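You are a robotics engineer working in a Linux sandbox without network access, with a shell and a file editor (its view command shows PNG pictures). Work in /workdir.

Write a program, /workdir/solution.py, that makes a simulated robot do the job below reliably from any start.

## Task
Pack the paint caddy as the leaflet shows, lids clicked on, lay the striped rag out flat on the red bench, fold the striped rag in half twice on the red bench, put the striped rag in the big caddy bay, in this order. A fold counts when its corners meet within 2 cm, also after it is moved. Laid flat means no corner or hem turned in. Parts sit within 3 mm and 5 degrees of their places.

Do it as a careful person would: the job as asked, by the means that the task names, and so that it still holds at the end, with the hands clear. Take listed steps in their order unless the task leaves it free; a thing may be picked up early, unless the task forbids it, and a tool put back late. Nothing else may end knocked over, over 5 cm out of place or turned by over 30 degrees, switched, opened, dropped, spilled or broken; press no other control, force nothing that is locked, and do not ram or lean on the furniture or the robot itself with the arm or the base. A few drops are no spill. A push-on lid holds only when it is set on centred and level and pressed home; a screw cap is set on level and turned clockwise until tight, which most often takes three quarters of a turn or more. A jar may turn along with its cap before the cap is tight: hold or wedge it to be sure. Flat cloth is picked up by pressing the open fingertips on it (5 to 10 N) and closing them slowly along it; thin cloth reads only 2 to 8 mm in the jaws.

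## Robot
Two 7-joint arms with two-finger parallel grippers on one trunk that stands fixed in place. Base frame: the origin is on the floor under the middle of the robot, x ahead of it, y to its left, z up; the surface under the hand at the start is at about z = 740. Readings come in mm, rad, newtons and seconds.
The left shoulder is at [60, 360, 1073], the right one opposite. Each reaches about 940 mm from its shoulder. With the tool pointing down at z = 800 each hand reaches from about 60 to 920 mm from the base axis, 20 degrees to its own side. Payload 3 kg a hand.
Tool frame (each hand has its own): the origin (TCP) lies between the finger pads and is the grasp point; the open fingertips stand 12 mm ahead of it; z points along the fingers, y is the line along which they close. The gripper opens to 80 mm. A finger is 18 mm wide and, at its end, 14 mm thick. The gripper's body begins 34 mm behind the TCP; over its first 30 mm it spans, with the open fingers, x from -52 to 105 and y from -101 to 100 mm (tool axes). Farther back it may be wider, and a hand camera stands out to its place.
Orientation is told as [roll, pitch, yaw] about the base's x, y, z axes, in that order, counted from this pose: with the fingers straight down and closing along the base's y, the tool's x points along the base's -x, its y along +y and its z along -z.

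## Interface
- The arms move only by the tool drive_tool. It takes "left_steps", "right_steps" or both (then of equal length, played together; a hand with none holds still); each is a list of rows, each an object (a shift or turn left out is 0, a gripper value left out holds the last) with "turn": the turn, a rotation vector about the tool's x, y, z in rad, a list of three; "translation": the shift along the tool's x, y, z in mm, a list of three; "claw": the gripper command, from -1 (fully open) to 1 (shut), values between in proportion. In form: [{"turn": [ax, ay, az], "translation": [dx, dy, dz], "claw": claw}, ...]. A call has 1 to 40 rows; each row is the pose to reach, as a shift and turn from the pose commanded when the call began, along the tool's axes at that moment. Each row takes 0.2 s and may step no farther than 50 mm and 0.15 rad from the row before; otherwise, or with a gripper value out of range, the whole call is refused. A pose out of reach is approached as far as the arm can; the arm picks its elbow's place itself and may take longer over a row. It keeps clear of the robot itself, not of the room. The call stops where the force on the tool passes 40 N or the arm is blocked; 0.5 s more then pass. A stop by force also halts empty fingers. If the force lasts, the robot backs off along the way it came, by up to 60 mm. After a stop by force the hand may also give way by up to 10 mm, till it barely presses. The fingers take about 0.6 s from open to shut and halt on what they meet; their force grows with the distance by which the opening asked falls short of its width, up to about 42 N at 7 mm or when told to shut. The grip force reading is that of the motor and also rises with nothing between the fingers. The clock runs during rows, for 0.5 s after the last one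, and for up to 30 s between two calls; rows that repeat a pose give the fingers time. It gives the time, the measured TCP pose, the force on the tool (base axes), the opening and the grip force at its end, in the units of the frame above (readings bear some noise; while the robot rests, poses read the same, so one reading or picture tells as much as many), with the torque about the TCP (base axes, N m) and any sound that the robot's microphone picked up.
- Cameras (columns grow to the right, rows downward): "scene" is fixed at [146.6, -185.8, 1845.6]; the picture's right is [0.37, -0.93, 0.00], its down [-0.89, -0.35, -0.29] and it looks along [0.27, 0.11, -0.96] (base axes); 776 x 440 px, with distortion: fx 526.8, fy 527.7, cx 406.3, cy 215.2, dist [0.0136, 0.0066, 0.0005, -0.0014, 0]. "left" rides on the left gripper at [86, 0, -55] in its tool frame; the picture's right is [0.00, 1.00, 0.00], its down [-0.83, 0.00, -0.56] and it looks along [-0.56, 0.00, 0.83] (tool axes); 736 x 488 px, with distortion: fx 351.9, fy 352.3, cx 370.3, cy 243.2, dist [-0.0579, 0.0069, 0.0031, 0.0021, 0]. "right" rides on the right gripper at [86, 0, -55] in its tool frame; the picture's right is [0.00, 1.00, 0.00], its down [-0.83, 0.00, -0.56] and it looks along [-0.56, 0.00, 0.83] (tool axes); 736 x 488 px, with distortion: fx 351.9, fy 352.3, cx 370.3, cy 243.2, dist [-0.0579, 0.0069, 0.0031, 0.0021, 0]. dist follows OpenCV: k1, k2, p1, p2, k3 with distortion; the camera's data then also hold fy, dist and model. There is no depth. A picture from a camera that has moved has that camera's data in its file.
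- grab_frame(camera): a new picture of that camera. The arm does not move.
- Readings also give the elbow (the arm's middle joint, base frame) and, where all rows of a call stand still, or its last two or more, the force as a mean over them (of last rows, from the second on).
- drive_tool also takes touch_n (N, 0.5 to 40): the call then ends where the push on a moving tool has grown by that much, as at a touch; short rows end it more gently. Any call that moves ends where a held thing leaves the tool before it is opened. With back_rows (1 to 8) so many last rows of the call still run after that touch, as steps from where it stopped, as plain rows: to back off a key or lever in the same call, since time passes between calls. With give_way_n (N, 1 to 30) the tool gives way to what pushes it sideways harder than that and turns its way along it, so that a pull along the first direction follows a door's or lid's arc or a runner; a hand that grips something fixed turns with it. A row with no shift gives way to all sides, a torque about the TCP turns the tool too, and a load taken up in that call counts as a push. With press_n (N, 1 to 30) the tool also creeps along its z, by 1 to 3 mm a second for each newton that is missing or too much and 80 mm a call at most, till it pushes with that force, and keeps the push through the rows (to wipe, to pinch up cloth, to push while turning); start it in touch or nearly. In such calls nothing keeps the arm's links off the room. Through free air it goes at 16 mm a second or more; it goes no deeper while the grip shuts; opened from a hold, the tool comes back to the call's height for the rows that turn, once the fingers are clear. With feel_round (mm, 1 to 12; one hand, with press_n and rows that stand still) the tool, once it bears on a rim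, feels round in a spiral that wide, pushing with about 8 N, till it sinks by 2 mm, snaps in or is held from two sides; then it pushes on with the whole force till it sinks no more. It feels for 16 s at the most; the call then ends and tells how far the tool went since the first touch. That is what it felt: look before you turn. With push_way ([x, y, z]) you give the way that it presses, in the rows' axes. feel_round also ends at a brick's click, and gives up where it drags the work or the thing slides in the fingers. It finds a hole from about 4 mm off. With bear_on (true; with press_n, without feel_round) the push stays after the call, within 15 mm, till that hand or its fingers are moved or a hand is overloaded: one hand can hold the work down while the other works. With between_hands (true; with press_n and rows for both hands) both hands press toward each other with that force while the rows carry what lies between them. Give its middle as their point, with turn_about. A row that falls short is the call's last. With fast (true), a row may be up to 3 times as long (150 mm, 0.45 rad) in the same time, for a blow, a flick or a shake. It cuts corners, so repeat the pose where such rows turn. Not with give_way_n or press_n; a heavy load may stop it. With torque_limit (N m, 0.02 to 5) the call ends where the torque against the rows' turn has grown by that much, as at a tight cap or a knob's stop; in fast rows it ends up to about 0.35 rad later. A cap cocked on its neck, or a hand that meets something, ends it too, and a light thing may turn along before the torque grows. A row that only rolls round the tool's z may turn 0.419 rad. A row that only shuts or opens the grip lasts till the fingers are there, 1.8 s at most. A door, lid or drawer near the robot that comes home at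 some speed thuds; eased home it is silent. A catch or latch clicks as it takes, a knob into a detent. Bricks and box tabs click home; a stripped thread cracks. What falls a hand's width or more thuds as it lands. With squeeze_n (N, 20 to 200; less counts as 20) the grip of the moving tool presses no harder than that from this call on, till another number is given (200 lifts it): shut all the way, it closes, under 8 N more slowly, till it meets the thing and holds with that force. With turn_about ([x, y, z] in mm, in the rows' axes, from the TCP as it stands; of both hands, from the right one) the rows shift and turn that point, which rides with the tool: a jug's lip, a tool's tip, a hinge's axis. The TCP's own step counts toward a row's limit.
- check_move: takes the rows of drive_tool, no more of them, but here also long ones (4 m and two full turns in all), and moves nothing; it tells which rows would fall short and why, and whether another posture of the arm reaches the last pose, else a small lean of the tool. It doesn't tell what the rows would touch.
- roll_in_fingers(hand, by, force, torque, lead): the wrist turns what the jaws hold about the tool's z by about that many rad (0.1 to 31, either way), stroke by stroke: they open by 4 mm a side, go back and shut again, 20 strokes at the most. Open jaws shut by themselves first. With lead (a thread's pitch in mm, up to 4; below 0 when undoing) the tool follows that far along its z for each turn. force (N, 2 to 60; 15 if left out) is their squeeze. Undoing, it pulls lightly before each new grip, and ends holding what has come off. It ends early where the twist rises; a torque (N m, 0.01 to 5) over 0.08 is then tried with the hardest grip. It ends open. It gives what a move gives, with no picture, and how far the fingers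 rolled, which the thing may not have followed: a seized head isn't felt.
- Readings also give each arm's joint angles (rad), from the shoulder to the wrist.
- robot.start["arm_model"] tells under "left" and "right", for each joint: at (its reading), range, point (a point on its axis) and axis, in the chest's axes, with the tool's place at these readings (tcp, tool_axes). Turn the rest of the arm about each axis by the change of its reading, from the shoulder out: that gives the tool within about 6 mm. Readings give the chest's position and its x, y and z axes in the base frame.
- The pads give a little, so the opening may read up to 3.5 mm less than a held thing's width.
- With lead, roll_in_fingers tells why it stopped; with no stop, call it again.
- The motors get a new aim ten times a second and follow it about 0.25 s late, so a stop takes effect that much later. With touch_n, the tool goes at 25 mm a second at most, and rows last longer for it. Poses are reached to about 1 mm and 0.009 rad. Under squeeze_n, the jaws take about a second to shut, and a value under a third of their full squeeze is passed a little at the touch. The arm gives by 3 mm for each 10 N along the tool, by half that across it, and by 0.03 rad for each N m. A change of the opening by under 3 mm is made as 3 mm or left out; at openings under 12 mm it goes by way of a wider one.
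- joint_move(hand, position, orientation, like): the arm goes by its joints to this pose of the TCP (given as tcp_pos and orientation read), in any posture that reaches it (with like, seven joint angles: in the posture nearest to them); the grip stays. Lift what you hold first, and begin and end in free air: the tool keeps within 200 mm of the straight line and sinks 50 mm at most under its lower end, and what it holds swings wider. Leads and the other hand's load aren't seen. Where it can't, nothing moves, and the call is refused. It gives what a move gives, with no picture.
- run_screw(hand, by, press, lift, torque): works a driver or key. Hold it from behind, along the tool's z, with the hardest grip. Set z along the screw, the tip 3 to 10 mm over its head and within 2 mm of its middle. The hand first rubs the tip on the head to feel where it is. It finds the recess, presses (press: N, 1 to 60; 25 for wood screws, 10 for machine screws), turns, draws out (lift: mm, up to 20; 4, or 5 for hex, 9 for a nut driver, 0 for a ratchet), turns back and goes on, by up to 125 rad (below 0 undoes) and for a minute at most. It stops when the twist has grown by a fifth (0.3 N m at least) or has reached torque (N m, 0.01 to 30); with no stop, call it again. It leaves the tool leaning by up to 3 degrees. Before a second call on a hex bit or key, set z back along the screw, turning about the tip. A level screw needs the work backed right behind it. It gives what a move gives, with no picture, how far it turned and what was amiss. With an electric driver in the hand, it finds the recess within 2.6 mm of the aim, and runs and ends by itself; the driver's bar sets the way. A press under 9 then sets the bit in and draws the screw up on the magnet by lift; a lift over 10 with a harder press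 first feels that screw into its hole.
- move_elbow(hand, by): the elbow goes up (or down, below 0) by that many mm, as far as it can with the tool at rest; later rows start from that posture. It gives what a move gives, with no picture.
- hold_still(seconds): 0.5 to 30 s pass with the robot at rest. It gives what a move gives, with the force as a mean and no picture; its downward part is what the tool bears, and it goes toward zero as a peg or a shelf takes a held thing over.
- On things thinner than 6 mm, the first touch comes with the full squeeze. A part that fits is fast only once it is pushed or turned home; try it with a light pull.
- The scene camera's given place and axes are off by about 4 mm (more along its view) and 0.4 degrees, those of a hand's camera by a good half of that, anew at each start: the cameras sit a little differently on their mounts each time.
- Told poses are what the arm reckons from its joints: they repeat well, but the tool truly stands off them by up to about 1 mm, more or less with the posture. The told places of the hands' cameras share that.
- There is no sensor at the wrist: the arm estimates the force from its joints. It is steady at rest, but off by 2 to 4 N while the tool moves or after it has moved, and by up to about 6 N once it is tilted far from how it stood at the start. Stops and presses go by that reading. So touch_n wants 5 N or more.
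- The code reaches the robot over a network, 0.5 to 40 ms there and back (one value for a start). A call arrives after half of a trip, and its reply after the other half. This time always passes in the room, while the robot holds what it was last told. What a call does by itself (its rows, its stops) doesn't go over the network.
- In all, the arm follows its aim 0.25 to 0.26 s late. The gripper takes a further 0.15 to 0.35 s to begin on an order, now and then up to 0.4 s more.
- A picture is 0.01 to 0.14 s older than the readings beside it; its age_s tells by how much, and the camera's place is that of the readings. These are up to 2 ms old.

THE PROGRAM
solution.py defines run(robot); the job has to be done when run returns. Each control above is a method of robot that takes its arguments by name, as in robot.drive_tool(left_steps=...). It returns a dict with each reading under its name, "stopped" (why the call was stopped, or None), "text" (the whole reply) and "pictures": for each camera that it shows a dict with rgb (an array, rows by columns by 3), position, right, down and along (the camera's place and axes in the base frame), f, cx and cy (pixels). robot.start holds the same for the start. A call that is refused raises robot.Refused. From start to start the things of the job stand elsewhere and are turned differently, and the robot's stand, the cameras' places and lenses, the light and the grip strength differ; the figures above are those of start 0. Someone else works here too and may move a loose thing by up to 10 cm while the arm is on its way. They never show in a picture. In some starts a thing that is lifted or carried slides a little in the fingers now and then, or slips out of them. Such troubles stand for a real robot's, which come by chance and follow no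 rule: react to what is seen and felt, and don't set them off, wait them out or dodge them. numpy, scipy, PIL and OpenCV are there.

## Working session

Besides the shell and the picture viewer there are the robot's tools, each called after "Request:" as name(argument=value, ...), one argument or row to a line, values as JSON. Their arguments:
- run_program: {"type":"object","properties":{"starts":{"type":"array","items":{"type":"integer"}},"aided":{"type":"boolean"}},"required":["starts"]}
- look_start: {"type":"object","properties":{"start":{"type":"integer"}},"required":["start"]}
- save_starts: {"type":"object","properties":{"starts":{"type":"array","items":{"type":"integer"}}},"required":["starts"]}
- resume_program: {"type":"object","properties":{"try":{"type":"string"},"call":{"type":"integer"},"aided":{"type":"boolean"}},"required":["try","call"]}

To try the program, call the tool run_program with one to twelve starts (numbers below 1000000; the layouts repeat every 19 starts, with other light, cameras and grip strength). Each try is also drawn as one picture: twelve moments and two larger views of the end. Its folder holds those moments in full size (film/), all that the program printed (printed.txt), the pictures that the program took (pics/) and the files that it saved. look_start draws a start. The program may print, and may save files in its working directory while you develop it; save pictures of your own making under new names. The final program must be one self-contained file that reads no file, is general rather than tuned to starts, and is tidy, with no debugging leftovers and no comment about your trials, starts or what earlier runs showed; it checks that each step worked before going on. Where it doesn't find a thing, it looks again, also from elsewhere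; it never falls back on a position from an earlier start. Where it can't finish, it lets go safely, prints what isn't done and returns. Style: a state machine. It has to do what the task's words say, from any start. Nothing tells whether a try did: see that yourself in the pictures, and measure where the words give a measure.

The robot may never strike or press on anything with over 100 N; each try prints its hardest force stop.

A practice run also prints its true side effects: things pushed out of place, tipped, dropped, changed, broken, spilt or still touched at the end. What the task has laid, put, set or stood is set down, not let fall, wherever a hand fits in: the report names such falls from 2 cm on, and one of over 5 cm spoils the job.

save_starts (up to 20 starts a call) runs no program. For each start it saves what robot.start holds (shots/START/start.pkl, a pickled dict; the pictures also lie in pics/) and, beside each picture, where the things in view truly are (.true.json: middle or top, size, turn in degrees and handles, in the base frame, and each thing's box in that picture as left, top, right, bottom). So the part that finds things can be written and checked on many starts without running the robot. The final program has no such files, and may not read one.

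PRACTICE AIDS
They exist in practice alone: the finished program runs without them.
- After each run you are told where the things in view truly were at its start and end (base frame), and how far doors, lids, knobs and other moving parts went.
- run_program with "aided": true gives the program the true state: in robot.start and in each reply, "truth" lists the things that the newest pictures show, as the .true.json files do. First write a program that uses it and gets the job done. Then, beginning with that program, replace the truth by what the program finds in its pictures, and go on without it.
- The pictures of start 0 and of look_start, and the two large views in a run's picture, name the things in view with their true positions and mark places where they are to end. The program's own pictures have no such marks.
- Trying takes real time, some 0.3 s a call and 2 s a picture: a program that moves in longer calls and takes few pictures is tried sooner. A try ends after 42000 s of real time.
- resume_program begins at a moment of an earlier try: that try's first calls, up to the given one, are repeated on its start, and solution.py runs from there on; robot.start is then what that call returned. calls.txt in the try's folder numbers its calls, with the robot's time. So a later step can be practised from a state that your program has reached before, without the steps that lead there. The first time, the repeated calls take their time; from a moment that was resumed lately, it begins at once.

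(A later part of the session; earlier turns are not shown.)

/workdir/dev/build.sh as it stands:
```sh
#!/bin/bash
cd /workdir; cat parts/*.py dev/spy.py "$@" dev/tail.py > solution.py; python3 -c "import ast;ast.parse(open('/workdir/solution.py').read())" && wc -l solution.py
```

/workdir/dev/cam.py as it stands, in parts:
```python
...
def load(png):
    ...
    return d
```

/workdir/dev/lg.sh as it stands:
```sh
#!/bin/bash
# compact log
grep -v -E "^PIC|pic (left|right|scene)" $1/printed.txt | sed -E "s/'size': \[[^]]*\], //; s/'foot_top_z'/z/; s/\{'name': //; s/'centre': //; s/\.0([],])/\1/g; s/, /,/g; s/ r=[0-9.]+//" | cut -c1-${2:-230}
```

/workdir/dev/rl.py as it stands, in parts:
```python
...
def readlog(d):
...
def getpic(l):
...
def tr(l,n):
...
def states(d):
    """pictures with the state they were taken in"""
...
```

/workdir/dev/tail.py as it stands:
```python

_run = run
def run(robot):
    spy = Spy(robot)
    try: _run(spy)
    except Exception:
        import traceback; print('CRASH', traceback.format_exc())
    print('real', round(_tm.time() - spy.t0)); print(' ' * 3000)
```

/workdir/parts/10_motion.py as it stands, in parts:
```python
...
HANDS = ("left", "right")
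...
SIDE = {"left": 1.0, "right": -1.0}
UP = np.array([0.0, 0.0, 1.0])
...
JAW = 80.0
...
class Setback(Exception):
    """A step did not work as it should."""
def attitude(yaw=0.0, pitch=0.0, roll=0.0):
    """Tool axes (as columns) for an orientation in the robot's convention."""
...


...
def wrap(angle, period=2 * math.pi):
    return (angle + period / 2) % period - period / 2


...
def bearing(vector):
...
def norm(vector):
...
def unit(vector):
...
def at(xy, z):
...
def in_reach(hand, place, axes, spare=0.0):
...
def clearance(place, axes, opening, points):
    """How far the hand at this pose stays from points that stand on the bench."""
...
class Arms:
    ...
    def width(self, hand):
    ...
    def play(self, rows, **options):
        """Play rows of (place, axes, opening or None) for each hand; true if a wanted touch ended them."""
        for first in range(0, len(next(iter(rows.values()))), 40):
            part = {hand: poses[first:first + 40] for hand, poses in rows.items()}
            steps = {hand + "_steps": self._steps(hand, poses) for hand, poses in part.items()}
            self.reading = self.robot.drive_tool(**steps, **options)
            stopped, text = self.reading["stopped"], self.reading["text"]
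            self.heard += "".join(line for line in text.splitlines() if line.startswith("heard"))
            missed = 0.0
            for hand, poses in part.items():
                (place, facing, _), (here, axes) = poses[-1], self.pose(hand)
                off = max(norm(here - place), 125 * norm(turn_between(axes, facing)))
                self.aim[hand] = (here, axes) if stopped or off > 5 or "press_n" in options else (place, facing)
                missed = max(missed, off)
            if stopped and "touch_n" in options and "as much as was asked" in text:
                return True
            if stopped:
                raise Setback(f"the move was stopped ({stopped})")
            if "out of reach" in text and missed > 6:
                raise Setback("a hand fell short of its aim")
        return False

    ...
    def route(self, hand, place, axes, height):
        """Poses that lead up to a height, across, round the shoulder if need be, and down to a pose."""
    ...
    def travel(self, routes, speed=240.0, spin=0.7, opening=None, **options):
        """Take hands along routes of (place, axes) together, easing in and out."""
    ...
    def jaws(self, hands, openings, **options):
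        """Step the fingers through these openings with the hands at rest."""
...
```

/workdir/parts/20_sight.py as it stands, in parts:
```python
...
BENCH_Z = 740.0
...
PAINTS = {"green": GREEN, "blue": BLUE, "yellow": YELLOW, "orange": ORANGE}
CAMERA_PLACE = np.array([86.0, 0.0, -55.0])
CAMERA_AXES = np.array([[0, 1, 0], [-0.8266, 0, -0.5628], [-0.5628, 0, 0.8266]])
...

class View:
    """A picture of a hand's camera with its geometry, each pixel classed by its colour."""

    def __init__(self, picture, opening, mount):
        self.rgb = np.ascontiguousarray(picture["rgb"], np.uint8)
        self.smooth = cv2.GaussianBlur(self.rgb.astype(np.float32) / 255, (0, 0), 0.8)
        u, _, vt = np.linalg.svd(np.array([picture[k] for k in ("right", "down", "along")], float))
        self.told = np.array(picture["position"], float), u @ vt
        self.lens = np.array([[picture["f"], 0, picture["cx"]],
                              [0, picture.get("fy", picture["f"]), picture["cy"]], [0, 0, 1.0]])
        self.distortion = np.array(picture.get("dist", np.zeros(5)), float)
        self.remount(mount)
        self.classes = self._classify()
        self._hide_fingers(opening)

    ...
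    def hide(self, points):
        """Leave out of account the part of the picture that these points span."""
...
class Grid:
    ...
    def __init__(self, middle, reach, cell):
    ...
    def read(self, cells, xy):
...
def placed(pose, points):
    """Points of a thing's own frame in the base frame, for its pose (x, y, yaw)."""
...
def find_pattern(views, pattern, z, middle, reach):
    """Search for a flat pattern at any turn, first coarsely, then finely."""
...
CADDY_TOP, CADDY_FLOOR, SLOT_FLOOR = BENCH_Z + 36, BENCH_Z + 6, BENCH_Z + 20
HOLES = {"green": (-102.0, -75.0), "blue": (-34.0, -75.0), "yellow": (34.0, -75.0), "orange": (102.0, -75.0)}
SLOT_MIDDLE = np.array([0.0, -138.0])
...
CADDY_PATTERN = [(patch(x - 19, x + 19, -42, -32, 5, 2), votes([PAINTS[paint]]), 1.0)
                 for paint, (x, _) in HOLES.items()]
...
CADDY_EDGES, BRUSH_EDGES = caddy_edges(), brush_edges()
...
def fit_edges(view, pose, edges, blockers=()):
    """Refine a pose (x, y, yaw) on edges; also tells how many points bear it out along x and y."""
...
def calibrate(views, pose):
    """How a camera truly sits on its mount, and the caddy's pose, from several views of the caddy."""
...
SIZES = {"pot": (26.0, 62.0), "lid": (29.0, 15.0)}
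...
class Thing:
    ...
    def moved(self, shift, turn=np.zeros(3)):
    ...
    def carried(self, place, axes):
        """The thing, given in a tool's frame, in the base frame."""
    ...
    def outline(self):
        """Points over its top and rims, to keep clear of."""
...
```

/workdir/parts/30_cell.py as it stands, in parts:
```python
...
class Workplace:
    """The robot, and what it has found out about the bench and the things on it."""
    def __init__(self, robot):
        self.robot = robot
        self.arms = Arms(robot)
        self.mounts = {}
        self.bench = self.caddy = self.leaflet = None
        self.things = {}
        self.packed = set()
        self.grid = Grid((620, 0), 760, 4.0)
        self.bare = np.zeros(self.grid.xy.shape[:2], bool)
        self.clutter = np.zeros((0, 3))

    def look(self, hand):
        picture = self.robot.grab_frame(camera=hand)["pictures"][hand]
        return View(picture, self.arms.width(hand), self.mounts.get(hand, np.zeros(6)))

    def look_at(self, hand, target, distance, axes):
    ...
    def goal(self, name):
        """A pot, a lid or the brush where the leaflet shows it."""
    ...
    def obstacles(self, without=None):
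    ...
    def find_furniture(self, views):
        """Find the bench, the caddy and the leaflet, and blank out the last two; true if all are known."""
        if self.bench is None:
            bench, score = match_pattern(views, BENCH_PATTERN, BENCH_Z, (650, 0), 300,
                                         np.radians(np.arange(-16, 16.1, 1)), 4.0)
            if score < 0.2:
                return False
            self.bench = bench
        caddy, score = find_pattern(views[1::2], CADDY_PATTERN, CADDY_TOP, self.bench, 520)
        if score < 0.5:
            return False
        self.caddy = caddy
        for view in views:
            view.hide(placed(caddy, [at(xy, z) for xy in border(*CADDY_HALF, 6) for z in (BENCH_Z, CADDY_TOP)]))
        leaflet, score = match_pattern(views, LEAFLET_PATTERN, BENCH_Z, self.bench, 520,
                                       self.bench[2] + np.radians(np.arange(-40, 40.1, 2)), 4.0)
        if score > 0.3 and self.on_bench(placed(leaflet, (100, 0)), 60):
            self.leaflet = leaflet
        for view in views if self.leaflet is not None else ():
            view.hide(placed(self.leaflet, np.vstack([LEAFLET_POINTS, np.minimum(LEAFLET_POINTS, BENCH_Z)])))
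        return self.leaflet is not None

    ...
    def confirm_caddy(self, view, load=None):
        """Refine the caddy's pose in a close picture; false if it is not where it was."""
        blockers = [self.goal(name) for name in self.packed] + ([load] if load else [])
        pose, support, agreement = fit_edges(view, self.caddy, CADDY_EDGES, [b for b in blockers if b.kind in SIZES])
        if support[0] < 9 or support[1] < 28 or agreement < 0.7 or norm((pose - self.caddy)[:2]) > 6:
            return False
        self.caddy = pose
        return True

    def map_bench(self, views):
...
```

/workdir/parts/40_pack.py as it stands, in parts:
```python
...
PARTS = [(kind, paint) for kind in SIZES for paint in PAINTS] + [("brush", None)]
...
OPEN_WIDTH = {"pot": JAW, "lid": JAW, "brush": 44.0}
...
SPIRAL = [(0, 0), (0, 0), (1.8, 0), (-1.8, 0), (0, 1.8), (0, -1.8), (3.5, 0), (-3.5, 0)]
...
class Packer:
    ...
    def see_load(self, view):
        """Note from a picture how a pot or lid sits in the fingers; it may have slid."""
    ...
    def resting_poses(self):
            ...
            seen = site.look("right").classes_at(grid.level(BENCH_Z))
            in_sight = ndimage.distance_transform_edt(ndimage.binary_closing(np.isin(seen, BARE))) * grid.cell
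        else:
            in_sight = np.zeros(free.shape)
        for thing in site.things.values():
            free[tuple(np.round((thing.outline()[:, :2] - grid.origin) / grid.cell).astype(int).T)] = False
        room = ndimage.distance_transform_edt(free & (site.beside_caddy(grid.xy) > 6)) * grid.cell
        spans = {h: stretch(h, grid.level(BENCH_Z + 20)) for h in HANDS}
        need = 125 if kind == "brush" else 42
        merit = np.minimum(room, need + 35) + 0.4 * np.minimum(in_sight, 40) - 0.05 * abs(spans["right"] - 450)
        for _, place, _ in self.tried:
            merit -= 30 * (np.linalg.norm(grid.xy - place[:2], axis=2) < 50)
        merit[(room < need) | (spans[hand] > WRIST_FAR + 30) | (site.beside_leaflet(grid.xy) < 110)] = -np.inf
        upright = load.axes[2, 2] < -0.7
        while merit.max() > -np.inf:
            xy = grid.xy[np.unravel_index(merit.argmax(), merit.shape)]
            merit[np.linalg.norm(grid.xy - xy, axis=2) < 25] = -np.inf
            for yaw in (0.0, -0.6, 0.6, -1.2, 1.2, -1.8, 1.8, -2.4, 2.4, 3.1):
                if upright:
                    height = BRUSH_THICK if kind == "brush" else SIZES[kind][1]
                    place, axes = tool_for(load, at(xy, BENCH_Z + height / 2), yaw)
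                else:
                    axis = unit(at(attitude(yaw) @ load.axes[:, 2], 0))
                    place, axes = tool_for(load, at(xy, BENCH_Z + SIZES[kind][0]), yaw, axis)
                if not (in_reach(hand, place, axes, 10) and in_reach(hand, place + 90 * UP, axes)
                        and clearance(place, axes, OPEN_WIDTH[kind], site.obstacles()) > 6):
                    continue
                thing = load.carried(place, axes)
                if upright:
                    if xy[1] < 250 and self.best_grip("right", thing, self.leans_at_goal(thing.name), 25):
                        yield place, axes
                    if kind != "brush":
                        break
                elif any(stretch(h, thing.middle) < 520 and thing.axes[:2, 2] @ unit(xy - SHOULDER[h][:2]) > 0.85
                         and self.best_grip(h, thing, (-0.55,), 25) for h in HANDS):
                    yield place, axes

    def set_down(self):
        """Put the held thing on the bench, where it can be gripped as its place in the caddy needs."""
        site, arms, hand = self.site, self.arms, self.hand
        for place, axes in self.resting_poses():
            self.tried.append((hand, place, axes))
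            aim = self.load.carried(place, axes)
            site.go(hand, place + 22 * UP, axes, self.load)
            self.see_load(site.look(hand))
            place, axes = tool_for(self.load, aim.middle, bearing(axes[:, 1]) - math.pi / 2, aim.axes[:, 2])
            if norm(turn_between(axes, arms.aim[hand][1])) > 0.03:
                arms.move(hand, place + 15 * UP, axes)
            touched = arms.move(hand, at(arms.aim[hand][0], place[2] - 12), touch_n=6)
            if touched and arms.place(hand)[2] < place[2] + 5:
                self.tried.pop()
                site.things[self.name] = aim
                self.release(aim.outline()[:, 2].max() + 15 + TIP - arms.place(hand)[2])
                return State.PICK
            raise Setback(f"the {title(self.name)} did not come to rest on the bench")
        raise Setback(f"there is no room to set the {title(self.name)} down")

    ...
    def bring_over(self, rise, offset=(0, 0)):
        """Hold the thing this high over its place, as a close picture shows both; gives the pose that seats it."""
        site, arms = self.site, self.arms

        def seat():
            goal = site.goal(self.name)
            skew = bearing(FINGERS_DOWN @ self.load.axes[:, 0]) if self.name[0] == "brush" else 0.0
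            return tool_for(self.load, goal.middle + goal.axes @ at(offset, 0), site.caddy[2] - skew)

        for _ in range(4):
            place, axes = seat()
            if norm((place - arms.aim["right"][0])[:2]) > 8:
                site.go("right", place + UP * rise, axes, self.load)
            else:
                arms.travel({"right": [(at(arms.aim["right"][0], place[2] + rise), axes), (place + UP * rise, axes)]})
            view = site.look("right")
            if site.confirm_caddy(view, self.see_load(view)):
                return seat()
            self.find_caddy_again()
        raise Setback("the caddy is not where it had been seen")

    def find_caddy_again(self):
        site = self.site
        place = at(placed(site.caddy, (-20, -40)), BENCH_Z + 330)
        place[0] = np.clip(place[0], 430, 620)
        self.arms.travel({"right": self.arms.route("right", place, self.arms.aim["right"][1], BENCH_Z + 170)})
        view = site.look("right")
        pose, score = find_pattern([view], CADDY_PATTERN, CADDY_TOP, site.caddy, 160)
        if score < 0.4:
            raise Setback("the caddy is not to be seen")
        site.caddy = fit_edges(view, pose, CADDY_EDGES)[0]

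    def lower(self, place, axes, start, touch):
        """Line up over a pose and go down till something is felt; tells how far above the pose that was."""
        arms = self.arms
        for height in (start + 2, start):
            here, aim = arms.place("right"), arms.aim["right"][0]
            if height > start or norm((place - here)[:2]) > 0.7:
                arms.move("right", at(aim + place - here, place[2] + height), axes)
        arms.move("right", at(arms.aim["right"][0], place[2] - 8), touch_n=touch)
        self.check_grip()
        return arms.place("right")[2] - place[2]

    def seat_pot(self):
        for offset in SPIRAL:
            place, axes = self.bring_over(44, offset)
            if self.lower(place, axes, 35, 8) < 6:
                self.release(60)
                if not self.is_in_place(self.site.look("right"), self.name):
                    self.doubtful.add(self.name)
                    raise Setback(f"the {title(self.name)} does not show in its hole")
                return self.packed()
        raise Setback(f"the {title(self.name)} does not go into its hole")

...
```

```bash
cd /workdir && python3 - <<'EOF'
p='/workdir/parts/20_sight.py'; s=open(p).read()
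s=s.replace('''class View:
''','''def white_balance(rgb):
    """Gains that take a camera's colour cast out, from a picture that shows mostly the bench."""
    colours = cv2.blur(np.asarray(rgb, np.float32) / 255, (5, 5))
    hue, saturation, _ = cv2.split(cv2.cvtColor(colours, cv2.COLOR_RGB2HSV))
    reddish = ((hue > 335) | (hue < 18)) & (saturation > 0.25)
    if reddish.mean() < 0.1:
        return np.ones(3)
    gains = BENCH_COLOUR / np.median(colours[reddish], axis=0)
    return np.clip(gains / gains[1], 0.8, 1.25)


class View:
''')
s=s.replace("CAMERA_PLACE = ","BENCH_COLOUR = np.array([1.575, 1.0, 0.91])\nCAMERA_PLACE = ",1)
s=s.replace('''    def __init__(self, picture, opening, mount):
        self.rgb = np.ascontiguousarray(picture["rgb"], np.uint8)
        self.smooth = cv2.GaussianBlur(self.rgb.astype(np.float32) / 255, (0, 0), 0.8)
''','''    def __init__(self, picture, opening, mount, gains):
        self.smooth = cv2.GaussianBlur((np.asarray(picture["rgb"]) * gains / 255).astype(np.float32), (0, 0), 0.8)
''')
open(p,'w').write(s)

p='/workdir/parts/30_cell.py'; s=open(p).read()
s=s.replace("        self.mounts = {}\n","        self.mounts, self.gains = {}, {}\n")
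s=s.replace('''        return View(picture, self.arms.width(hand), self.mounts.get(hand, np.zeros(6)))
''','''        if hand not in self.gains:
            self.gains[hand] = white_balance(picture["rgb"])
        return View(picture, self.arms.width(hand), self.mounts.get(hand, np.zeros(6)), self.gains[hand])
''')
s=s.replace('''        caddy, score = find_pattern(views[1::2], CADDY_PATTERN, CADDY_TOP, self.bench, 520)
        if score < 0.5:''','''        caddy, score = max((find_pattern([view], CADDY_PATTERN, CADDY_TOP, self.bench, 520) for view in views[1::2]),
                           key=lambda found: found[1])
        if score < 0.45:''')
open(p,'w').write(s)
EOF
cat > dev/lib.py <<'EOF'
import sys,time,collections,functools; sys.path.insert(0,'/workdir/dev')
from rl import *; from mont import mont
for _f in sorted(glob.glob('/workdir/parts/*.py')): exec(compile(open(_f).read(),_f,'exec'))
np.set_printoptions(precision=2,suppress=True,linewidth=200)
PAL=np.array([(0,0,0),(90,90,150),(0,0,255),(120,170,200),(255,255,255),(0,128,255),(0,255,255),(255,80,0),(0,200,0),(90,90,90)],np.uint8)
@functools.cache
def gains_of(d,c):
    f=sorted(p for p in glob.glob(f'{d}/*_{c}.png') if not os.path.basename(p).startswith('000'))[0]
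    return white_balance(cv2.imread(f)[:,:,::-1])
def V(l,m=np.zeros(6)):
    c=l['kw']['camera']; pic=getpic(l)
    v=View(pic,l[c+'_gripper_width'],m[c] if isinstance(m,dict) else m,gains_of(os.path.dirname(l['png']),c)); v.rgb=pic['rgb']; return v
def both(v): return [v.rgb[::-1,::-1,::-1],PAL[v.classes][::-1,::-1]]
class Fake: pass
def fake_site(l):
    r=Fake(); r.start=l; return Workplace(r)
EOF
cat > dev/t_confirm.py <<'EOF'
exec(open('/workdir/dev/lib.py').read())
for s in (2,3,4,5,6,9,12):
    S=states(f'runs/005_start{s}'); l=S[0][1]; site=fake_site(l)
    cd=np.array(tr(l,'red bench')['top'])+(-155,-275,-740)
    m,pose,ag=calibrate([V(l) for _,l in S[4:7]],cd); print(s,m,pose-cd,round(ag,2)); site.caddy=pose
    out=[]; last=None
    for st,l in S:
        if st.split()[0] in('SEAT_POT','FIT_LID','LAY_BRUSH') and l['right_gripper_width']<62 and l['right_tcp_pos'][2]<900 and st!=last:
            name=eval(st.split(' ',1)[1]); last=st
            site.packed={n for n in PARTS[:8] if n!=name and (t:=tr(l,n[1]+(' sample pot' if n[0]=='pot' else ' pot lid'))) and norm(t['centre']-site.goal(n).middle)<60}
            v=V(l,m); load=site.goal(name).moved(UP*{'pot':44,'lid':24,'brush':38}[name[0]])
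            p,sup,ag=fit_edges(v,pose,CADDY_EDGES,[b for b in [site.goal(n) for n in site.packed]+[load] if b.kind in SIZES])
            bad=[]
            for d in ((12,0),(-25,0),(0,12),(0,-25),(30,30),(68,0),(-68,0)):
                p2,sup2,ag2=fit_edges(v,pose+(*d,0),CADDY_EDGES,[b.moved(at(d,0)) if b is not load else b for b in [site.goal(n) for n in site.packed]+[load] if b.kind in SIZES])
                bad.append(f'{sup2[0]:.0f}/{sup2[1]:.0f}/{ag2:.1f}')
            print('   ',name,(placed(p,HOLES.get(name[1],SLOT_MIDDLE))-placed(cd,HOLES.get(name[1],SLOT_MIDDLE))).round(1),sup.round(),round(ag,2),'|',*bad)
EOF
python3 dev/t_confirm.py
```

```text
2 [-0.1   0.5  -3.67  0.   -0.    0.  ] [-0.39  0.53  0.  ] 0.95
    ('pot', 'green') [0.  0.2] [45. 46.] 0.98 | 6/38/0.9 16/44/0.8 37/14/0.8 36/3/0.9 1/3/0.8 0/15/1.0 13/55/0.7
    ('pot', 'blue') [-0.3  0.4] [14. 71.] 0.91 | 1/65/0.9 7/62/0.9 12/21/0.7 7/13/0.7 10/6/0.7 7/46/0.9 14/72/0.8
    ('pot', 'yellow') [-1.1  0.3] [22. 60.] 0.94 | 2/50/0.9 5/58/0.8 19/10/0.7 19/6/0.7 0/4/0.5 9/55/0.9 17/64/0.8
    ('pot', 'orange') [ 0.7 -0.3] [32. 62.] 0.99 | 1/59/1.0 18/47/0.8 20/22/0.7 24/6/0.9 0/5/0.4 13/63/0.9 10/37/0.7
    ('lid', 'green') [ 0.2 -0.3] [40. 59.] 0.95 | 10/52/0.9 12/50/0.8 33/16/0.8 35/2/0.8 1/2/1.0 2/25/0.9 5/56/0.8
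    ('lid', 'blue') [-0.9  0.5] [17. 62.] 0.91 | 9/62/0.9 3/50/0.9 11/14/0.6 7/4/0.4 5/2/0.5 5/51/0.8 4/62/0.9
    ('lid', 'orange') [-0.5  0.6] [30. 57.] 0.97 | 1/54/0.9 23/41/0.9 25/17/0.8 25/10/0.7 0/9/0.7 6/50/0.9 1/27/0.9
    ('lid', 'yellow') [-0.6  0.2] [19. 54.] 0.97 | 1/51/1.0 6/47/0.9 18/10/0.8 17/4/0.8 0/4/0.7 5/49/0.8 4/54/0.9
    ('brush', None) [0.8 0.3] [11. 27.] 0.88 | 8/26/0.9 3/27/1.0 4/14/0.5 12/8/0.6 2/12/0.5 5/18/0.8 9/29/0.9
3 [-1.08 -0.04  2.64  0.   -0.   -0.01] [ 0.21  0.32 -0.  ] 0.91
    ('pot', 'yellow') [0.8 0.3] [32. 84.] 0.98 | 4/68/0.9 8/61/0.8 25/16/0.6 21/11/0.6 4/13/0.6 22/84/1.0 18/80/1.0
    ('pot', 'blue') [0.6 0.6] [24. 85.] 0.92 | 4/74/0.9 6/59/0.7 12/25/0.7 7/14/0.4 9/8/0.5 11/44/0.9 13/78/0.9
    ('pot', 'green') [0.5 0.4] [41. 52.] 0.96 | 9/45/0.8 18/51/0.8 34/10/0.8 32/6/0.8 1/4/1.0 0/20/1.0 6/55/0.7
    ('pot', 'orange') [0.3 0.4] [28. 56.] 0.98 | 1/52/0.9 11/45/0.6 23/17/0.8 23/13/0.8 1/8/0.6 7/56/0.9 7/30/0.7
    ('lid', 'blue') [0.6 0.4] [10. 62.] 0.83 | 8/59/0.8 5/49/0.9 9/15/0.6 6/9/0.4 9/6/0.5 7/42/0.9 6/58/0.9
    ('lid', 'orange') [0.2 0.2] [25. 56.] 0.96 | 1/53/0.9 18/38/0.8 19/16/0.7 21/8/0.7 1/6/0.4 5/46/0.9 4/21/0.9
    ('lid', 'green') [0.4 0.4] [33. 66.] 0.94 | 11/59/0.9 23/49/0.8 30/14/0.8 29/7/0.8 2/2/0.7 0/33/1.0 6/46/0.8
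    ('lid', 'yellow') [0.5 0.3] [18. 48.] 0.96 | 2/43/0.9 6/41/0.9 17/16/0.8 15/10/0.7 0/7/0.5 3/42/0.8 5/51/0.9
    ('brush', None) [ 0.9 -0.1] [ 7. 26.] 0.89 | 0/27/1.0 6/27/0.9 6/10/0.6 9/18/0.6 3/13/0.6 6/15/0.8 4/27/0.9
4 [-2.09  0.4   1.8  -0.   -0.    0.  ] [0.3 0.5 0. ] 0.92
    ('pot', 'blue') [ 0.7 -0.1] [26. 86.] 0.93 | 8/75/0.9 9/63/0.8 12/25/0.5 7/24/0.5 12/10/0.5 10/47/0.9 20/84/1.0
    ('pot', 'orange') [0.9 0.1] [40. 79.] 1.0 | 7/66/0.7 22/49/0.8 25/31/0.6 24/16/0.6 4/14/0.4 8/56/0.9 13/43/0.9
    ('pot', 'green') [0.8 0.5] [41. 50.] 0.94 | 9/40/0.8 10/45/0.7 34/12/0.8 32/4/0.9 2/2/1.0 0/19/0.9 5/50/0.7
    ('pot', 'yellow') [0.9 0.2] [22. 62.] 1.0 | 4/56/0.9 8/62/0.8 19/17/0.8 20/8/0.7 3/6/0.6 7/61/1.0 8/67/0.9
    ('lid', 'blue') [-0.1 -0.1] [19. 62.] 0.86 | 6/60/0.9 3/55/0.9 17/15/0.6 12/18/0.6 13/10/0.6 10/40/0.8 6/54/0.8
    ('lid', 'yellow') [1.2 0. ] [19. 47.] 0.97 | 4/43/1.0 8/43/0.8 16/13/0.7 17/10/0.7 2/3/0.5 5/57/0.9 4/59/1.0
    ('lid', 'green') [1.2 0.2] [31. 60.] 0.97 | 7/50/0.8 16/44/0.8 29/9/0.7 30/11/0.7 2/7/0.6 1/29/1.0 6/46/0.8
    ('lid', 'orange') [0.7 0.3] [23. 45.] 0.99 | 5/44/0.9 21/33/0.8 19/12/0.8 22/13/0.7 6/9/0.7 7/47/0.9 6/22/0.8
    ('brush', None) [ 0.2 -0. ] [ 5. 26.] 1.0 | 0/27/1.0 5/26/0.9 3/7/0.5 5/16/0.6 2/19/0.7 8/15/0.8 3/24/0.9
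5 [-0.4   1.22 -1.42 -0.   -0.   -0.  ] [ 0.55 -0.53 -0.  ] 0.98
    ('pot', 'green') [ 0.6 -0.2] [41. 59.] 0.97 | 5/51/0.9 8/53/0.8 36/7/0.8 33/2/0.9 0/1/0.3 0/23/1.0 11/48/0.8
    ('pot', 'orange') [-0.1  0. ] [45. 78.] 0.96 | 2/61/0.8 14/46/0.6 28/17/0.8 26/9/0.6 5/8/0.5 21/80/0.9 10/43/0.9
    ('pot', 'blue') [ 0.6 -0.2] [14. 65.] 0.86 | 3/65/0.9 6/62/0.9 11/16/0.6 6/8/0.6 6/3/0.6 6/48/1.0 14/76/0.8
    ('pot', 'yellow') [ 0.4 -0.2] [24. 62.] 0.99 | 0/57/1.0 5/59/0.9 20/7/0.6 17/5/0.7 0/2/0.5 7/61/0.9 8/69/0.9
    ('lid', 'blue') [ 0.4 -0.1] [19. 66.] 0.94 | 1/64/1.0 6/53/1.0 13/14/0.6 10/11/0.6 6/3/0.5 5/49/0.9 5/61/0.9
    ('lid', 'orange') [ 0.5 -0.2] [30. 59.] 1.0 | 1/56/1.0 15/38/0.8 24/15/0.7 24/6/0.8 0/5/0.7 5/53/0.9 1/24/1.0
    ('lid', 'green') [0.3 0.1] [39. 63.] 0.84 | 11/55/0.8 6/48/0.8 32/11/0.7 31/9/0.7 2/1/1.0 0/31/0.8 4/53/1.0
    ('lid', 'yellow') [ 0.  -0.1] [20. 52.] 0.95 | 1/52/1.0 4/46/1.0 18/12/0.9 14/6/0.8 0/2/1.0 5/48/0.9 4/56/1.0
    ('brush', None) [ 2.3 -0.3] [10. 27.] 0.93 | 7/27/0.9 5/25/0.9 9/17/0.8 14/5/0.7 2/5/0.6 5/18/0.9 4/27/0.9
6 [-5.13  0.33  0.88 -0.   -0.01  0.  ] [ 0.34 -0.35  0.  ] 0.91
    ('pot', 'blue') [ 0.5 -1. ] [23. 76.] 0.86 | 5/54/0.7 10/51/0.7 11/16/0.5 8/11/0.5 7/6/0.7 8/27/0.6 19/71/0.8
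    ('pot', 'orange') [ 0.1 -1.3] [44. 81.] 1.0 | 3/63/0.8 22/46/0.8 24/29/0.8 28/9/0.7 8/6/0.5 7/56/0.9 10/43/0.9
    ('pot', 'yellow') [ 0.9 -1.1] [20. 58.] 0.97 | 3/53/0.9 4/50/0.8 17/24/0.9 18/5/0.8 4/3/0.6 9/70/0.8 8/63/0.8
    ('pot', 'green') [ 0.7 -0.6] [42. 45.] 0.85 | 4/47/0.9 8/47/0.9 33/14/0.8 33/2/0.9 1/2/1.0 0/19/0.8 5/47/0.9
    ('lid', 'blue') [ 1.2 -1. ] [20. 57.] 0.88 | 6/54/0.8 1/51/0.9 17/14/0.7 10/9/0.6 5/5/0.6 6/40/0.9 7/57/0.9
    ('lid', 'orange') [ 0.8 -1.1] [22. 45.] 0.86 | 4/47/0.8 11/36/0.7 18/21/0.8 20/7/0.7 4/2/0.8 3/38/0.8 2/20/0.9
    ('lid', 'yellow') [ 1.9 -1. ] [17. 38.] 0.85 | 2/40/0.9 1/41/0.9 16/15/0.8 16/3/0.9 1/2/0.8 4/44/0.8 3/42/0.8
    ('lid', 'green') [ 0.7 -0.9] [35. 51.] 0.84 | 5/40/0.7 6/38/0.8 29/10/0.9 30/4/0.8 1/3/0.8 1/15/0.5 3/40/0.9
    ('brush', None) [ 0.4 -1.1] [ 0. 22.] 0.85 | 0/22/0.9 3/22/1.0 0/9/0.8 0/10/0.9 1/3/0.4 3/13/0.7 3/19/0.9
9 [-2.43  1.8   1.14 -0.   -0.01 -0.  ] [0.3  0.35 0.  ] 0.95
    ('pot', 'orange') [0.  0.5] [45. 81.] 1.0 | 16/61/0.9 18/49/0.8 29/17/0.7 27/16/0.7 7/8/0.4 21/77/0.9 10/42/0.9
    ('pot', 'green') [0.3 0.4] [43. 57.] 1.0 | 4/49/0.9 8/49/0.8 36/8/0.8 34/7/0.9 1/2/0.8 0/22/1.0 13/53/0.8
    ('pot', 'yellow') [0.6 0.2] [36. 84.] 0.98 | 4/65/0.9 9/62/0.8 26/14/0.7 19/8/0.6 4/8/0.6 6/58/0.9 12/79/1.0
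    ('pot', 'blue') [0.  0.4] [14. 66.] 0.91 | 0/60/0.9 8/57/0.9 11/17/0.7 6/10/0.5 4/3/0.9 5/46/0.9 14/63/0.8
    ('lid', 'blue') [-0.1 -0. ] [21. 59.] 0.86 | 2/54/0.8 6/44/0.8 18/15/0.7 7/7/0.5 3/5/0.5 5/40/0.8 7/52/0.8
    ('lid', 'green') [0.4 0.3] [40. 68.] 0.91 | 5/62/0.9 8/47/0.8 38/10/0.8 34/5/0.8 2/2/0.7 1/34/0.9 4/47/0.9
    ('lid', 'orange') [-0.   0.4] [25. 58.] 0.99 | 5/56/0.9 11/39/0.8 20/15/0.8 22/7/0.7 3/6/0.6 2/47/0.9 2/26/0.9
    ('lid', 'yellow') [0.3 0.3] [19. 44.] 0.95 | 3/42/0.9 6/43/0.9 15/13/0.8 17/2/0.8 1/1/0.7 3/45/1.0 4/57/1.0
    ('brush', None) [1.  0.2] [11. 27.] 0.95 | 1/28/0.9 6/27/1.0 8/12/0.7 11/5/0.6 2/7/0.7 6/18/0.8 4/27/1.0
12 [-2.64  0.97  0.38 -0.   -0.01  0.  ] [ 0.41 -1.37  0.  ] 0.85
    ('pot', 'green') [ 1.7 -1.8] [39. 35.] 0.76 | 16/31/0.7 15/41/0.6 31/14/0.7 32/11/0.7 2/4/0.6 1/13/0.6 12/44/0.6
    ('pot', 'yellow') [ 1.5 -1.8] [34. 50.] 0.7 | 15/33/0.5 9/38/0.5 23/23/0.6 22/20/0.6 7/15/0.5 6/34/0.5 20/36/0.5
    ('pot', 'orange') [ 1.5 -1.4] [25. 41.] 0.78 | 4/45/0.8 18/42/0.7 21/16/0.6 20/9/0.6 9/7/0.6 12/52/0.6 11/31/0.6
    ('pot', 'blue') [ 1.6 -1.5] [10. 46.] 0.68 | 4/46/0.7 7/51/0.8 10/18/0.6 4/20/0.6 12/7/0.6 7/32/0.7 20/55/0.7
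    ('lid', 'blue') [ 2.2 -1.3] [ 9. 45.] 0.59 | 11/47/0.7 2/47/0.8 13/17/0.6 2/16/0.3 18/9/0.6 8/28/0.6 6/39/0.6
    ('lid', 'green') [ 1.4 -1.3] [33. 46.] 0.81 | 12/36/0.7 12/42/0.7 30/10/0.6 34/7/0.8 2/2/0.5 1/22/0.7 5/39/0.6
    ('lid', 'yellow') [ 2.1 -1.7] [19. 40.] 0.84 | 2/38/0.8 5/42/0.8 15/13/0.6 16/14/0.7 5/7/0.6 4/40/0.8 5/42/0.7
    ('lid', 'orange') [ 1.6 -1.6] [22. 35.] 0.84 | 5/36/0.8 14/30/0.7 19/11/0.7 20/14/0.7 2/7/0.6 6/38/0.7 3/18/0.7
    ('brush', None) [-1.9 -1.6] [ 5. 23.] 0.9 | 3/22/0.8 6/23/0.9 3/13/0.7 8/19/0.7 1/13/0.5 9/14/0.7 6/22/0.8
```

```bash
cd /workdir && python3 - <<'EOF'
p='/workdir/parts/10_motion.py'; s=open(p).read()
s=s.replace('''if stopped and "touch_n" in options and "as much as was asked" in text:''','''if stopped and "touch_n" in options and "the force on the tool" in stopped:''')
open(p,'w').write(s)

p='/workdir/parts/30_cell.py'; s=open(p).read()
s=s.replace('''        if support[0] < 9 or support[1] < 28 or agreement < 0.7 or norm((pose - self.caddy)[:2]) > 6:
            return False
        self.caddy = pose
        return True
''','''        needed = (0, 21) if load and load.kind == "brush" else (8, 30)
        if (support < needed).any() or agreement < 0.55 or norm((pose - self.caddy)[:2]) > 6:
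            return False
        if support[0] > 15:
            self.caddy = pose
        return True
''')
open(p,'w').write(s)

p='/workdir/parts/40_pack.py'; s=open(p).read()
s=s.replace('''        for _ in range(4):
            place, axes = seat()''','''        unmoved = False
        for _ in range(4):
            place, axes = seat()''')
s=s.replace('''            if site.confirm_caddy(view, self.see_load(view)):
                return seat()
            self.find_caddy_again()
''','''            if site.confirm_caddy(view, self.see_load(view)) or unmoved:
                return seat()
            unmoved = self.find_caddy_again() < 2.5
''')
a=s.index("    def find_caddy_again"); b=s.index("    def lower(")
s=s[:a]+'''    def find_caddy_again(self):
        """Rise over the big bay to see the whole caddy; tells how far it has moved."""
        site, before = self.site, self.site.caddy
        place = at(placed(before, (-20, 70)), BENCH_Z + 330)
        place[0] = np.clip(place[0] + 40, 450, 640)
        self.arms.travel({"right": self.arms.route("right", place, self.arms.aim["right"][1], BENCH_Z + 170)})
        view = site.look("right")
        if self.load:
            view.hide(self.load.carried(*self.arms.pose("right")).outline())
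        for name in site.packed:
            view.hide(site.goal(name).outline())
        pose, score = find_pattern([view], CADDY_PATTERN, CADDY_TOP, before, 160)
        if score < 0.3:
            raise Setback("the caddy is not to be seen")
        pose = fit_edges(view, pose, CADDY_EDGES)[0]
        moved = norm((pose - before) * (1, 1, 150))
        if moved > 2.5:
            site.caddy = pose
        return moved

'''+s[b:]
s=s.replace('''        for offset in SPIRAL:
            place, axes = self.bring_over(44, offset)''','''        for attempt, offset in enumerate(SPIRAL):
            if attempt == 2:
                self.find_caddy_again()
            place, axes = self.bring_over(44, offset)''')
s=s.replace('''        for offset in SPIRAL:
            place, axes = self.bring_over(24, offset)''','''        for attempt, offset in enumerate(SPIRAL):
            if attempt == 2:
                self.find_caddy_again()
            place, axes = self.bring_over(24, offset)''')
s=s.replace('''        need = 125 if kind == "brush" else 42
        merit = np.minimum(room, need + 35) + 0.4''','''        merit = np.minimum(room, 140 if kind == "brush" else 77) + 0.4''')
s=s.replace("merit[(room < need) |","merit[(room < 42) |")
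s=s.replace('''                if not (in_reach(hand, place, axes, 10) and in_reach(hand, place + 90 * UP, axes)
                        and clearance(place, axes, OPEN_WIDTH[kind], site.obstacles()) > 6):
                    continue
                thing = load.carried(place, axes)
''','''                thing = load.carried(place, axes)
                if not (in_reach(hand, place, axes, 10) and in_reach(hand, place + 90 * UP, axes)
                        and grid.read(room, thing.outline()).min() > 10
                        and clearance(place, axes, OPEN_WIDTH[kind], site.obstacles()) > 6):
                    continue
''')
s=s.replace("place[2] - 12), touch_n=6)","place[2] - 12), speed=15, touch_n=6)")
open(p,'w').write(s)
EOF
grep -n "" runs/005_start9/calls.txt | tail -14 | cut -c1-120; dev/lg.sh runs/005_start12 200 | grep -A32 "left the tool" | sed -n 1,44p | cut -c1-170
```

```text
231:231 279.1 s drive_tool
232:232 280.9 s drive_tool
233:233 280.9 s grab_frame
234:234 282.3 s drive_tool
235:235 282.3 s grab_frame
236:236 287.3 s drive_tool
237:237 287.3 s grab_frame
238:238 289.3 s drive_tool
239:239 289.3 s grab_frame
240:240 291.2 s drive_tool
241:241 291.2 s grab_frame
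242:242 295.1 s drive_tool
243:243 295.1 s grab_frame
244:244 295.1 s grab_frame
  #98 t=124.0 R9 [485.2,-624.9,880] o[-0.007,0,-0.012] F[0.1,-0.3,-1.3] w42.2  ['stopped in row 4 (right hand): the held thing left the tool; the commanded pose is now th
SETBACK SEAT_POT: the move was stopped (stopped in row 4 (right hand): the held thing left the tool; the commanded pose is now the measured one)
== RECOVER ('pot','blue')
  #99 t=124.9 R2 [485.3,-624.8,909.8] o[-0.005,0.002,-0.01] F[-0.8,0.2,-2.1] w42.2  
== SURVEY ('pot','blue')
  #100 t=128.6 L15 [681.9,447.4,1130.8] o[0.004,0.548,-0.302] F[2.6,0.1,0.8] w79.9 R15 [460.2,-79.9,1150.3] o[-0.004,0.6,0.297] F[-0.3,0.1,-0.6] w79.9  
  #103 t=130.9 L9 [589.4,148.1,1190.8] o[0.007,0.75,0.002] F[2.8,0.6,1.9] w79.9 R9 [599.8,-379.7,1189.9] o[0.002,0.798,0.002] F[-0.4,0.4,-1.8] w79.9  
== CHOOSE ('pot','blue')
== SEARCH ('pot','blue')
  #106 t=134.4 L6 [571.2,358.2,1181.6] o[0.002,0.405,-0.003] F[2.7,0,1] w79.9 R6 [509.4,-219.7,1180.2] o[-0.004,0.398,0] F[1.1,-0.7,-0.1] w79.9  
  #109 t=137.6 L12 [402.7,679.5,1002.5] o[0.007,0,0.496] F[0.7,-0.7,2.7] w79.9 R12 [546.2,-699.2,1047.3] o[0.505,0.748,-0.508] F[-2.5,-2.4,-1.1] w79.9  
  #111 t=139.9 R9 [604.6,-595,1048] o[-0.496,0.749,-0.506] F[0.8,1.5,-1.1] w79.9  
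  #113 t=142.1 R8 [718.6,-727.3,956.4] o[0,0.054,-0.51] F[-0.8,0.7,-1.1] w79.9  
  #115 t=145.2 R9 [478.9,-794.6,940.3] o[0.501,0.745,-0.654] F[-2.1,-2.6,-0.8] w79.9  
  #117 t=147.6 R9 [587.4,-655.1,940.1] o[-0.504,0.75,-0.66] F[0.8,-0.3,-0.6] w79.9  
  #119 t=149.7 R8 [436.4,-650.1,956.9] o[-0.002,0.047,-0.656] F[0.4,-1.7,-0.4] w79.9  
== PICK ('pot','blue')
  #121 t=152.4 R7 [485.5,-666.9,829] o[-0.002,0.004,-0.033] F[-0.1,0.6,-1.1] w79.9  
  #123 t=153.2 R1 [486.8,-665.7,818.1] o[-0.003,0.002,-0.035] F[-0.6,-0.2,-0.1] w79.9  
  #124 t=154.9 R2 [487.1,-665.9,786.7] o[-0.003,0.002,-0.035] F[-0.8,-0.1,0.6] w79.9 {'touch_n': 9} 
  #126 t=156.5 R2 [487.1,-665.9,786.8] o[-0.003,0.002,-0.035] F[-0.7,0.2,0.4] w51.8  
== SEAT_POT ('pot','blue')
  #127 t=158.9 R9 [480.9,-475.4,837.5] o[-0.007,0,-0.003] F[-0.3,0.8,-1.2] w51.8  
  #129 t=160.8 R7 [493.6,-441,1070.3] o[-0.002,0.004,-0.002] F[0.3,-0.5,-3.4] w51.8  
  #131 t=162.9 R7 [481.9,-475.2,836.9] o[-0.002,-0.029,-0.002] F[-1.4,0.7,-1.5] w51.8  
  #133 t=164.9 R7 [496.3,-441.7,1070.6] o[-0.002,-0.028,-0.002] F[0.3,0.8,-3.1] w51.8  
  #135 t=167.0 R7 [480.8,-475.3,837.8] o[-0.002,-0.029,-0.002] F[0.2,-0.2,-2.1] w51.8  
  #137 t=169.0 R7 [494.9,-441.3,1070.4] o[-0.002,-0.028,-0.002] F[-0.3,-0.5,-3.7] w51.8  
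  #139 t=171.1 R7 [481.1,-475.2,837.5] o[-0.002,-0.029,-0.002] F[-0.7,1.4,-2.1] w51.8  
  #141 t=173.1 R7 [495.4,-441.6,1070.6] o[-0.002,-0.028,-0.002] F[-1.4,-0.8,-3.1] w51.8  
SETBACK SEAT_POT: the caddy is not where it had been seen
== RECOVER ('pot','blue')
  #143 t=174.1 R2 [495.7,-441.6,1094.9] o[-0.002,-0.028,-0.002] F[-0.3,0.1,-3.3] w51.8  
== SET_DOWN ('pot','blue')
```

```bash
cd /workdir && grep -A3 MOUNTS runs/005_start9/printed.txt | head -4; python3 - <<'EOF'
import sys; sys.path.insert(0,'dev')
from rl import *
L=readlog('runs/005_start9'); print(tr(L[-1],'striped rag')); print(L[-1].keys())
EOF
cat > dev/rx.py <<'EOF'

# ---- rag experiment helpers (dev only)
def dev_site(robot):
    r = robot.hold_still(seconds=0.5); robot.start = r
    site = Workplace(robot); robot.grab_frame(camera='scene')
    site.packed = set(PARTS)
    return site
def corners(site, tag='', cam='scene'):
    site.robot.grab_frame(camera=cam)
    t = site.robot.truth['striped rag']
    c = np.array(next(v for k, v in t.items() if 'corner' in k), float)
    print('RAG', tag, c.astype(int).tolist(), {k: v for k, v in t.items() if 'open' in k or 'flat' in k})
    return c
def jaw_axes(hand, xy, closing):
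    """fingers down, closing along this bearing"""
    yaws = [wrap(closing - math.pi / 2), wrap(closing + math.pi / 2)]
    return attitude(min(yaws, key=lambda y: abs(wrap(y + SIDE[hand] * 0.6))))
def pinch(site, spots, opening=40, steps=5, force=7, z=758):
    arms = site.arms
    arms.travel({h: arms.route(h, at(xy, z + 25), ax, 860) for h, (xy, ax) in spots.items()}, opening=opening)
    arms.travel({h: [(at(xy, z), ax)] for h, (xy, ax) in spots.items()}, speed=80)
    arms.jaws(list(spots), [opening] * 3, press_n=force)
    arms.jaws(list(spots), list(np.linspace(opening, 13, steps)[1:]) + [0], press_n=force)
def to(site, speed=240, **poses):
    site.arms.travel({h: [(np.array(p, float), site.arms.aim[h][1]) if len(p) == 3 else (np.array(p[0], float), p[1]) for p in ps] for h, ps in poses.items()}, speed=speed)
def top_view(site, hand='left', xy=(560, 170), tag=''):
    site.arms.travel({hand: site.arms.route(hand, at(xy, 1150) + (90, 0, 0), attitude(0, 0.6), 1000)}, opening=JAW)
    return corners(site, tag, hand)
EOF
cat > dev/e4.py <<'EOF'
def run(robot):
    site = dev_site(robot); arms = site.arms
    c = corners(site, 'start')
    mid = np.array(robot.truth['striped rag']['centre'])
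    inward = unit((mid - c[0])[:2])
    pinch(site, {'left': (c[0][:2] + 18 * inward, jaw_axes('left', c[0], bearing(inward)))})
    corners(site, 'pinched', 'left')
    to(site, left=[(530, 60, 1000), ((500, -60, 1250), attitude(0))])
    corners(site, 'hung', 'right')
    to(site, left=[(500, 20, 1200), (500, 400, 830), (500, 470, 800)], speed=200)
    c = corners(site, 'laid')
    k = c[:, 1].argmin()
    top_view(site, 'right', (480, -50), 'laid')
    pinch(site, {'right': (c[k][:2] + (0, 18), jaw_axes('right', c[k], math.pi / 2))})
    corners(site, 'pinched', 'right')
    to(site, left=[(620, 420, 1030)], right=[(620, 0, 1030)])
    for gap in (430, 440, 450):
        to(site, right=[(620, 420 - gap, 1030)])
    corners(site, 'stretched')
    to(site, left=[(620, 420, 1000), (570, 420, 960), (420, 420, 800), (380, 420, 765)], right=[(620, -20, 1000), (570, -20, 960), (420, -20, 800), (380, -20, 765)], speed=150)
    arms.jaws(HANDS, [40])
    to(site, left=[(380, 420, 900)], right=[(380, -20, 900)])
    to(site, right=[(450, -250, 1050)])
    top_view(site, 'left', (500, 200), 'crown')
EOF
dev/build.sh dev/rx.py dev/e4.py
```

```text
MOUNTS {'right': array([-2.44787890e+00,  1.80860341e+00,  1.15369582e+00, -3.15870409e-03,
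       -5.49500472e-03, -1.19025272e-03]), 'left': array([ 1.43379686e+00,  4.39442876e-01,  1.93711466e+00, -3.18261129e-03,
        1.40275513e-03, -5.04188971e-03])}
  #242 t=295.1 r=14.1 L15 [592.9, 150.0, 1189.6] o[0.002, 0.752, 0.0] F[1.3, -0.5, 1.4] w79.9 R15 [599.2, -378.7, 1188.0] o[-0.003, 0.794, -0.003] F[1.1, -0.5, 0.0] w79.6  
{'name': 'striped rag', 'centre': [631.0, 46.0, 756.0], 'corners': [[505.0, 51.0, 744.0], [708.0, -45.0, 751.0], [786.0, 87.0, 741.0], [501.0, 100.0, 741.0]], 'top_z': 794.0, 'own_corners': [[511.0, 56.0, 741.0], [593.0, 109.0, 742.0], [786.0, 87.0, 741.0], [678.0, -31.0, 777.0]], 'lies_open': 0.23}
dict_keys(['stopped', 'text', 'taken', 'truth', 'call', 'kw', 'n', 'cams', 'fresh', 'time', 'left_tcp_pos', 'left_orientation', 'left_contact_force', 'left_moment', 'left_gripper_width', 'left_finger_force', 'left_joint angles', 'left_elbow', 'right_tcp_pos', 'right_orientation', 'right_contact_force', 'right_moment', 'right_gripper_width', 'right_finger_force', 'right_joint angles', 'right_elbow', 'png'])
1628 solution.py
```

Request:
resume_program(
  try="005_start9",
  call=244,
  aided=true,
)

```text
start 9: the program ran to its end; ended at 330 s after 20 calls; force stops 1, the hardest at 55 N; side effects: pc rag is still touched; picture: runs/006_start9/film.png
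truly, at the start (base frame, mm): green sample pot middle [479.0, 191.0, 771.0], turned -9.0 degrees; blue sample pot middle [604.0, 316.0, 771.0], turned -62.0 degrees; yellow sample pot middle [380.0, 408.0, 771.0], turned -61.0 degrees; orange sample pot middle [456.0, 80.0, 771.0], turned 76.0 degrees; sash brush middle [486.0, -114.0, 748.0], turned -90.0 degrees; green pot lid middle [582.0, 219.0, 747.0], turned -164.0 degrees; blue pot lid middle [461.0, -21.0, 747.0], turned -41.0 degrees; yellow pot lid middle [524.0, 443.0, 747.0], turned -158.0 degrees; orange pot lid middle [459.0, 313.0, 747.0], turned 36.0 degrees; striped rag middle [631.0, 46.0, 756.0], its own corners [[511.0, 56.0, 741.0], [593.0, 109.0, 742.0], [786.0, 87.0, 741.0], [678.0, -31.0, 777.0]], 23% lying open; red bench top [670.0, -75.0, 740.0], turned -90.0 degrees; big caddy bay top [515.0, -281.0, 746.0], turned -90.0 degrees; leaflet middle [778.0, -428.0, 873.0], turned -91.0 degrees; paint caddy middle [515.0, -350.0, 758.0], turned -90.0 degrees
truly, at the end (base frame, mm): green sample pot middle [412.0, -423.0, 777.0], turned -10.0 degrees; blue sample pot middle [480.0, -423.0, 777.0], turned -61.0 degrees; yellow sample pot middle [550.0, -425.0, 777.0], turned -59.0 degrees; orange sample pot middle [618.0, -425.0, 777.0], turned 77.0 degrees; sash brush middle [515.0, -487.0, 768.0], turned -90.0 degrees; green pot lid middle [412.0, -423.0, 806.0], turned 173.0 degrees; blue pot lid middle [480.0, -423.0, 806.0], turned -40.0 degrees; yellow pot lid middle [550.0, -425.0, 806.0], turned -158.0 degrees; orange pot lid middle [618.0, -425.0, 806.0], turned 36.0 degrees; striped rag middle [549.0, 301.0, 841.0], its own corners [[558.0, 423.0, 903.0], [485.0, 448.0,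 742.0], [555.0, 90.0, 742.0], [580.0, 136.0, 822.0]], 22% lying open; red bench top [670.0, -75.0, 740.0], turned -90.0 degrees; big caddy bay top [515.0, -280.0, 746.0], turned -90.0 degrees
```

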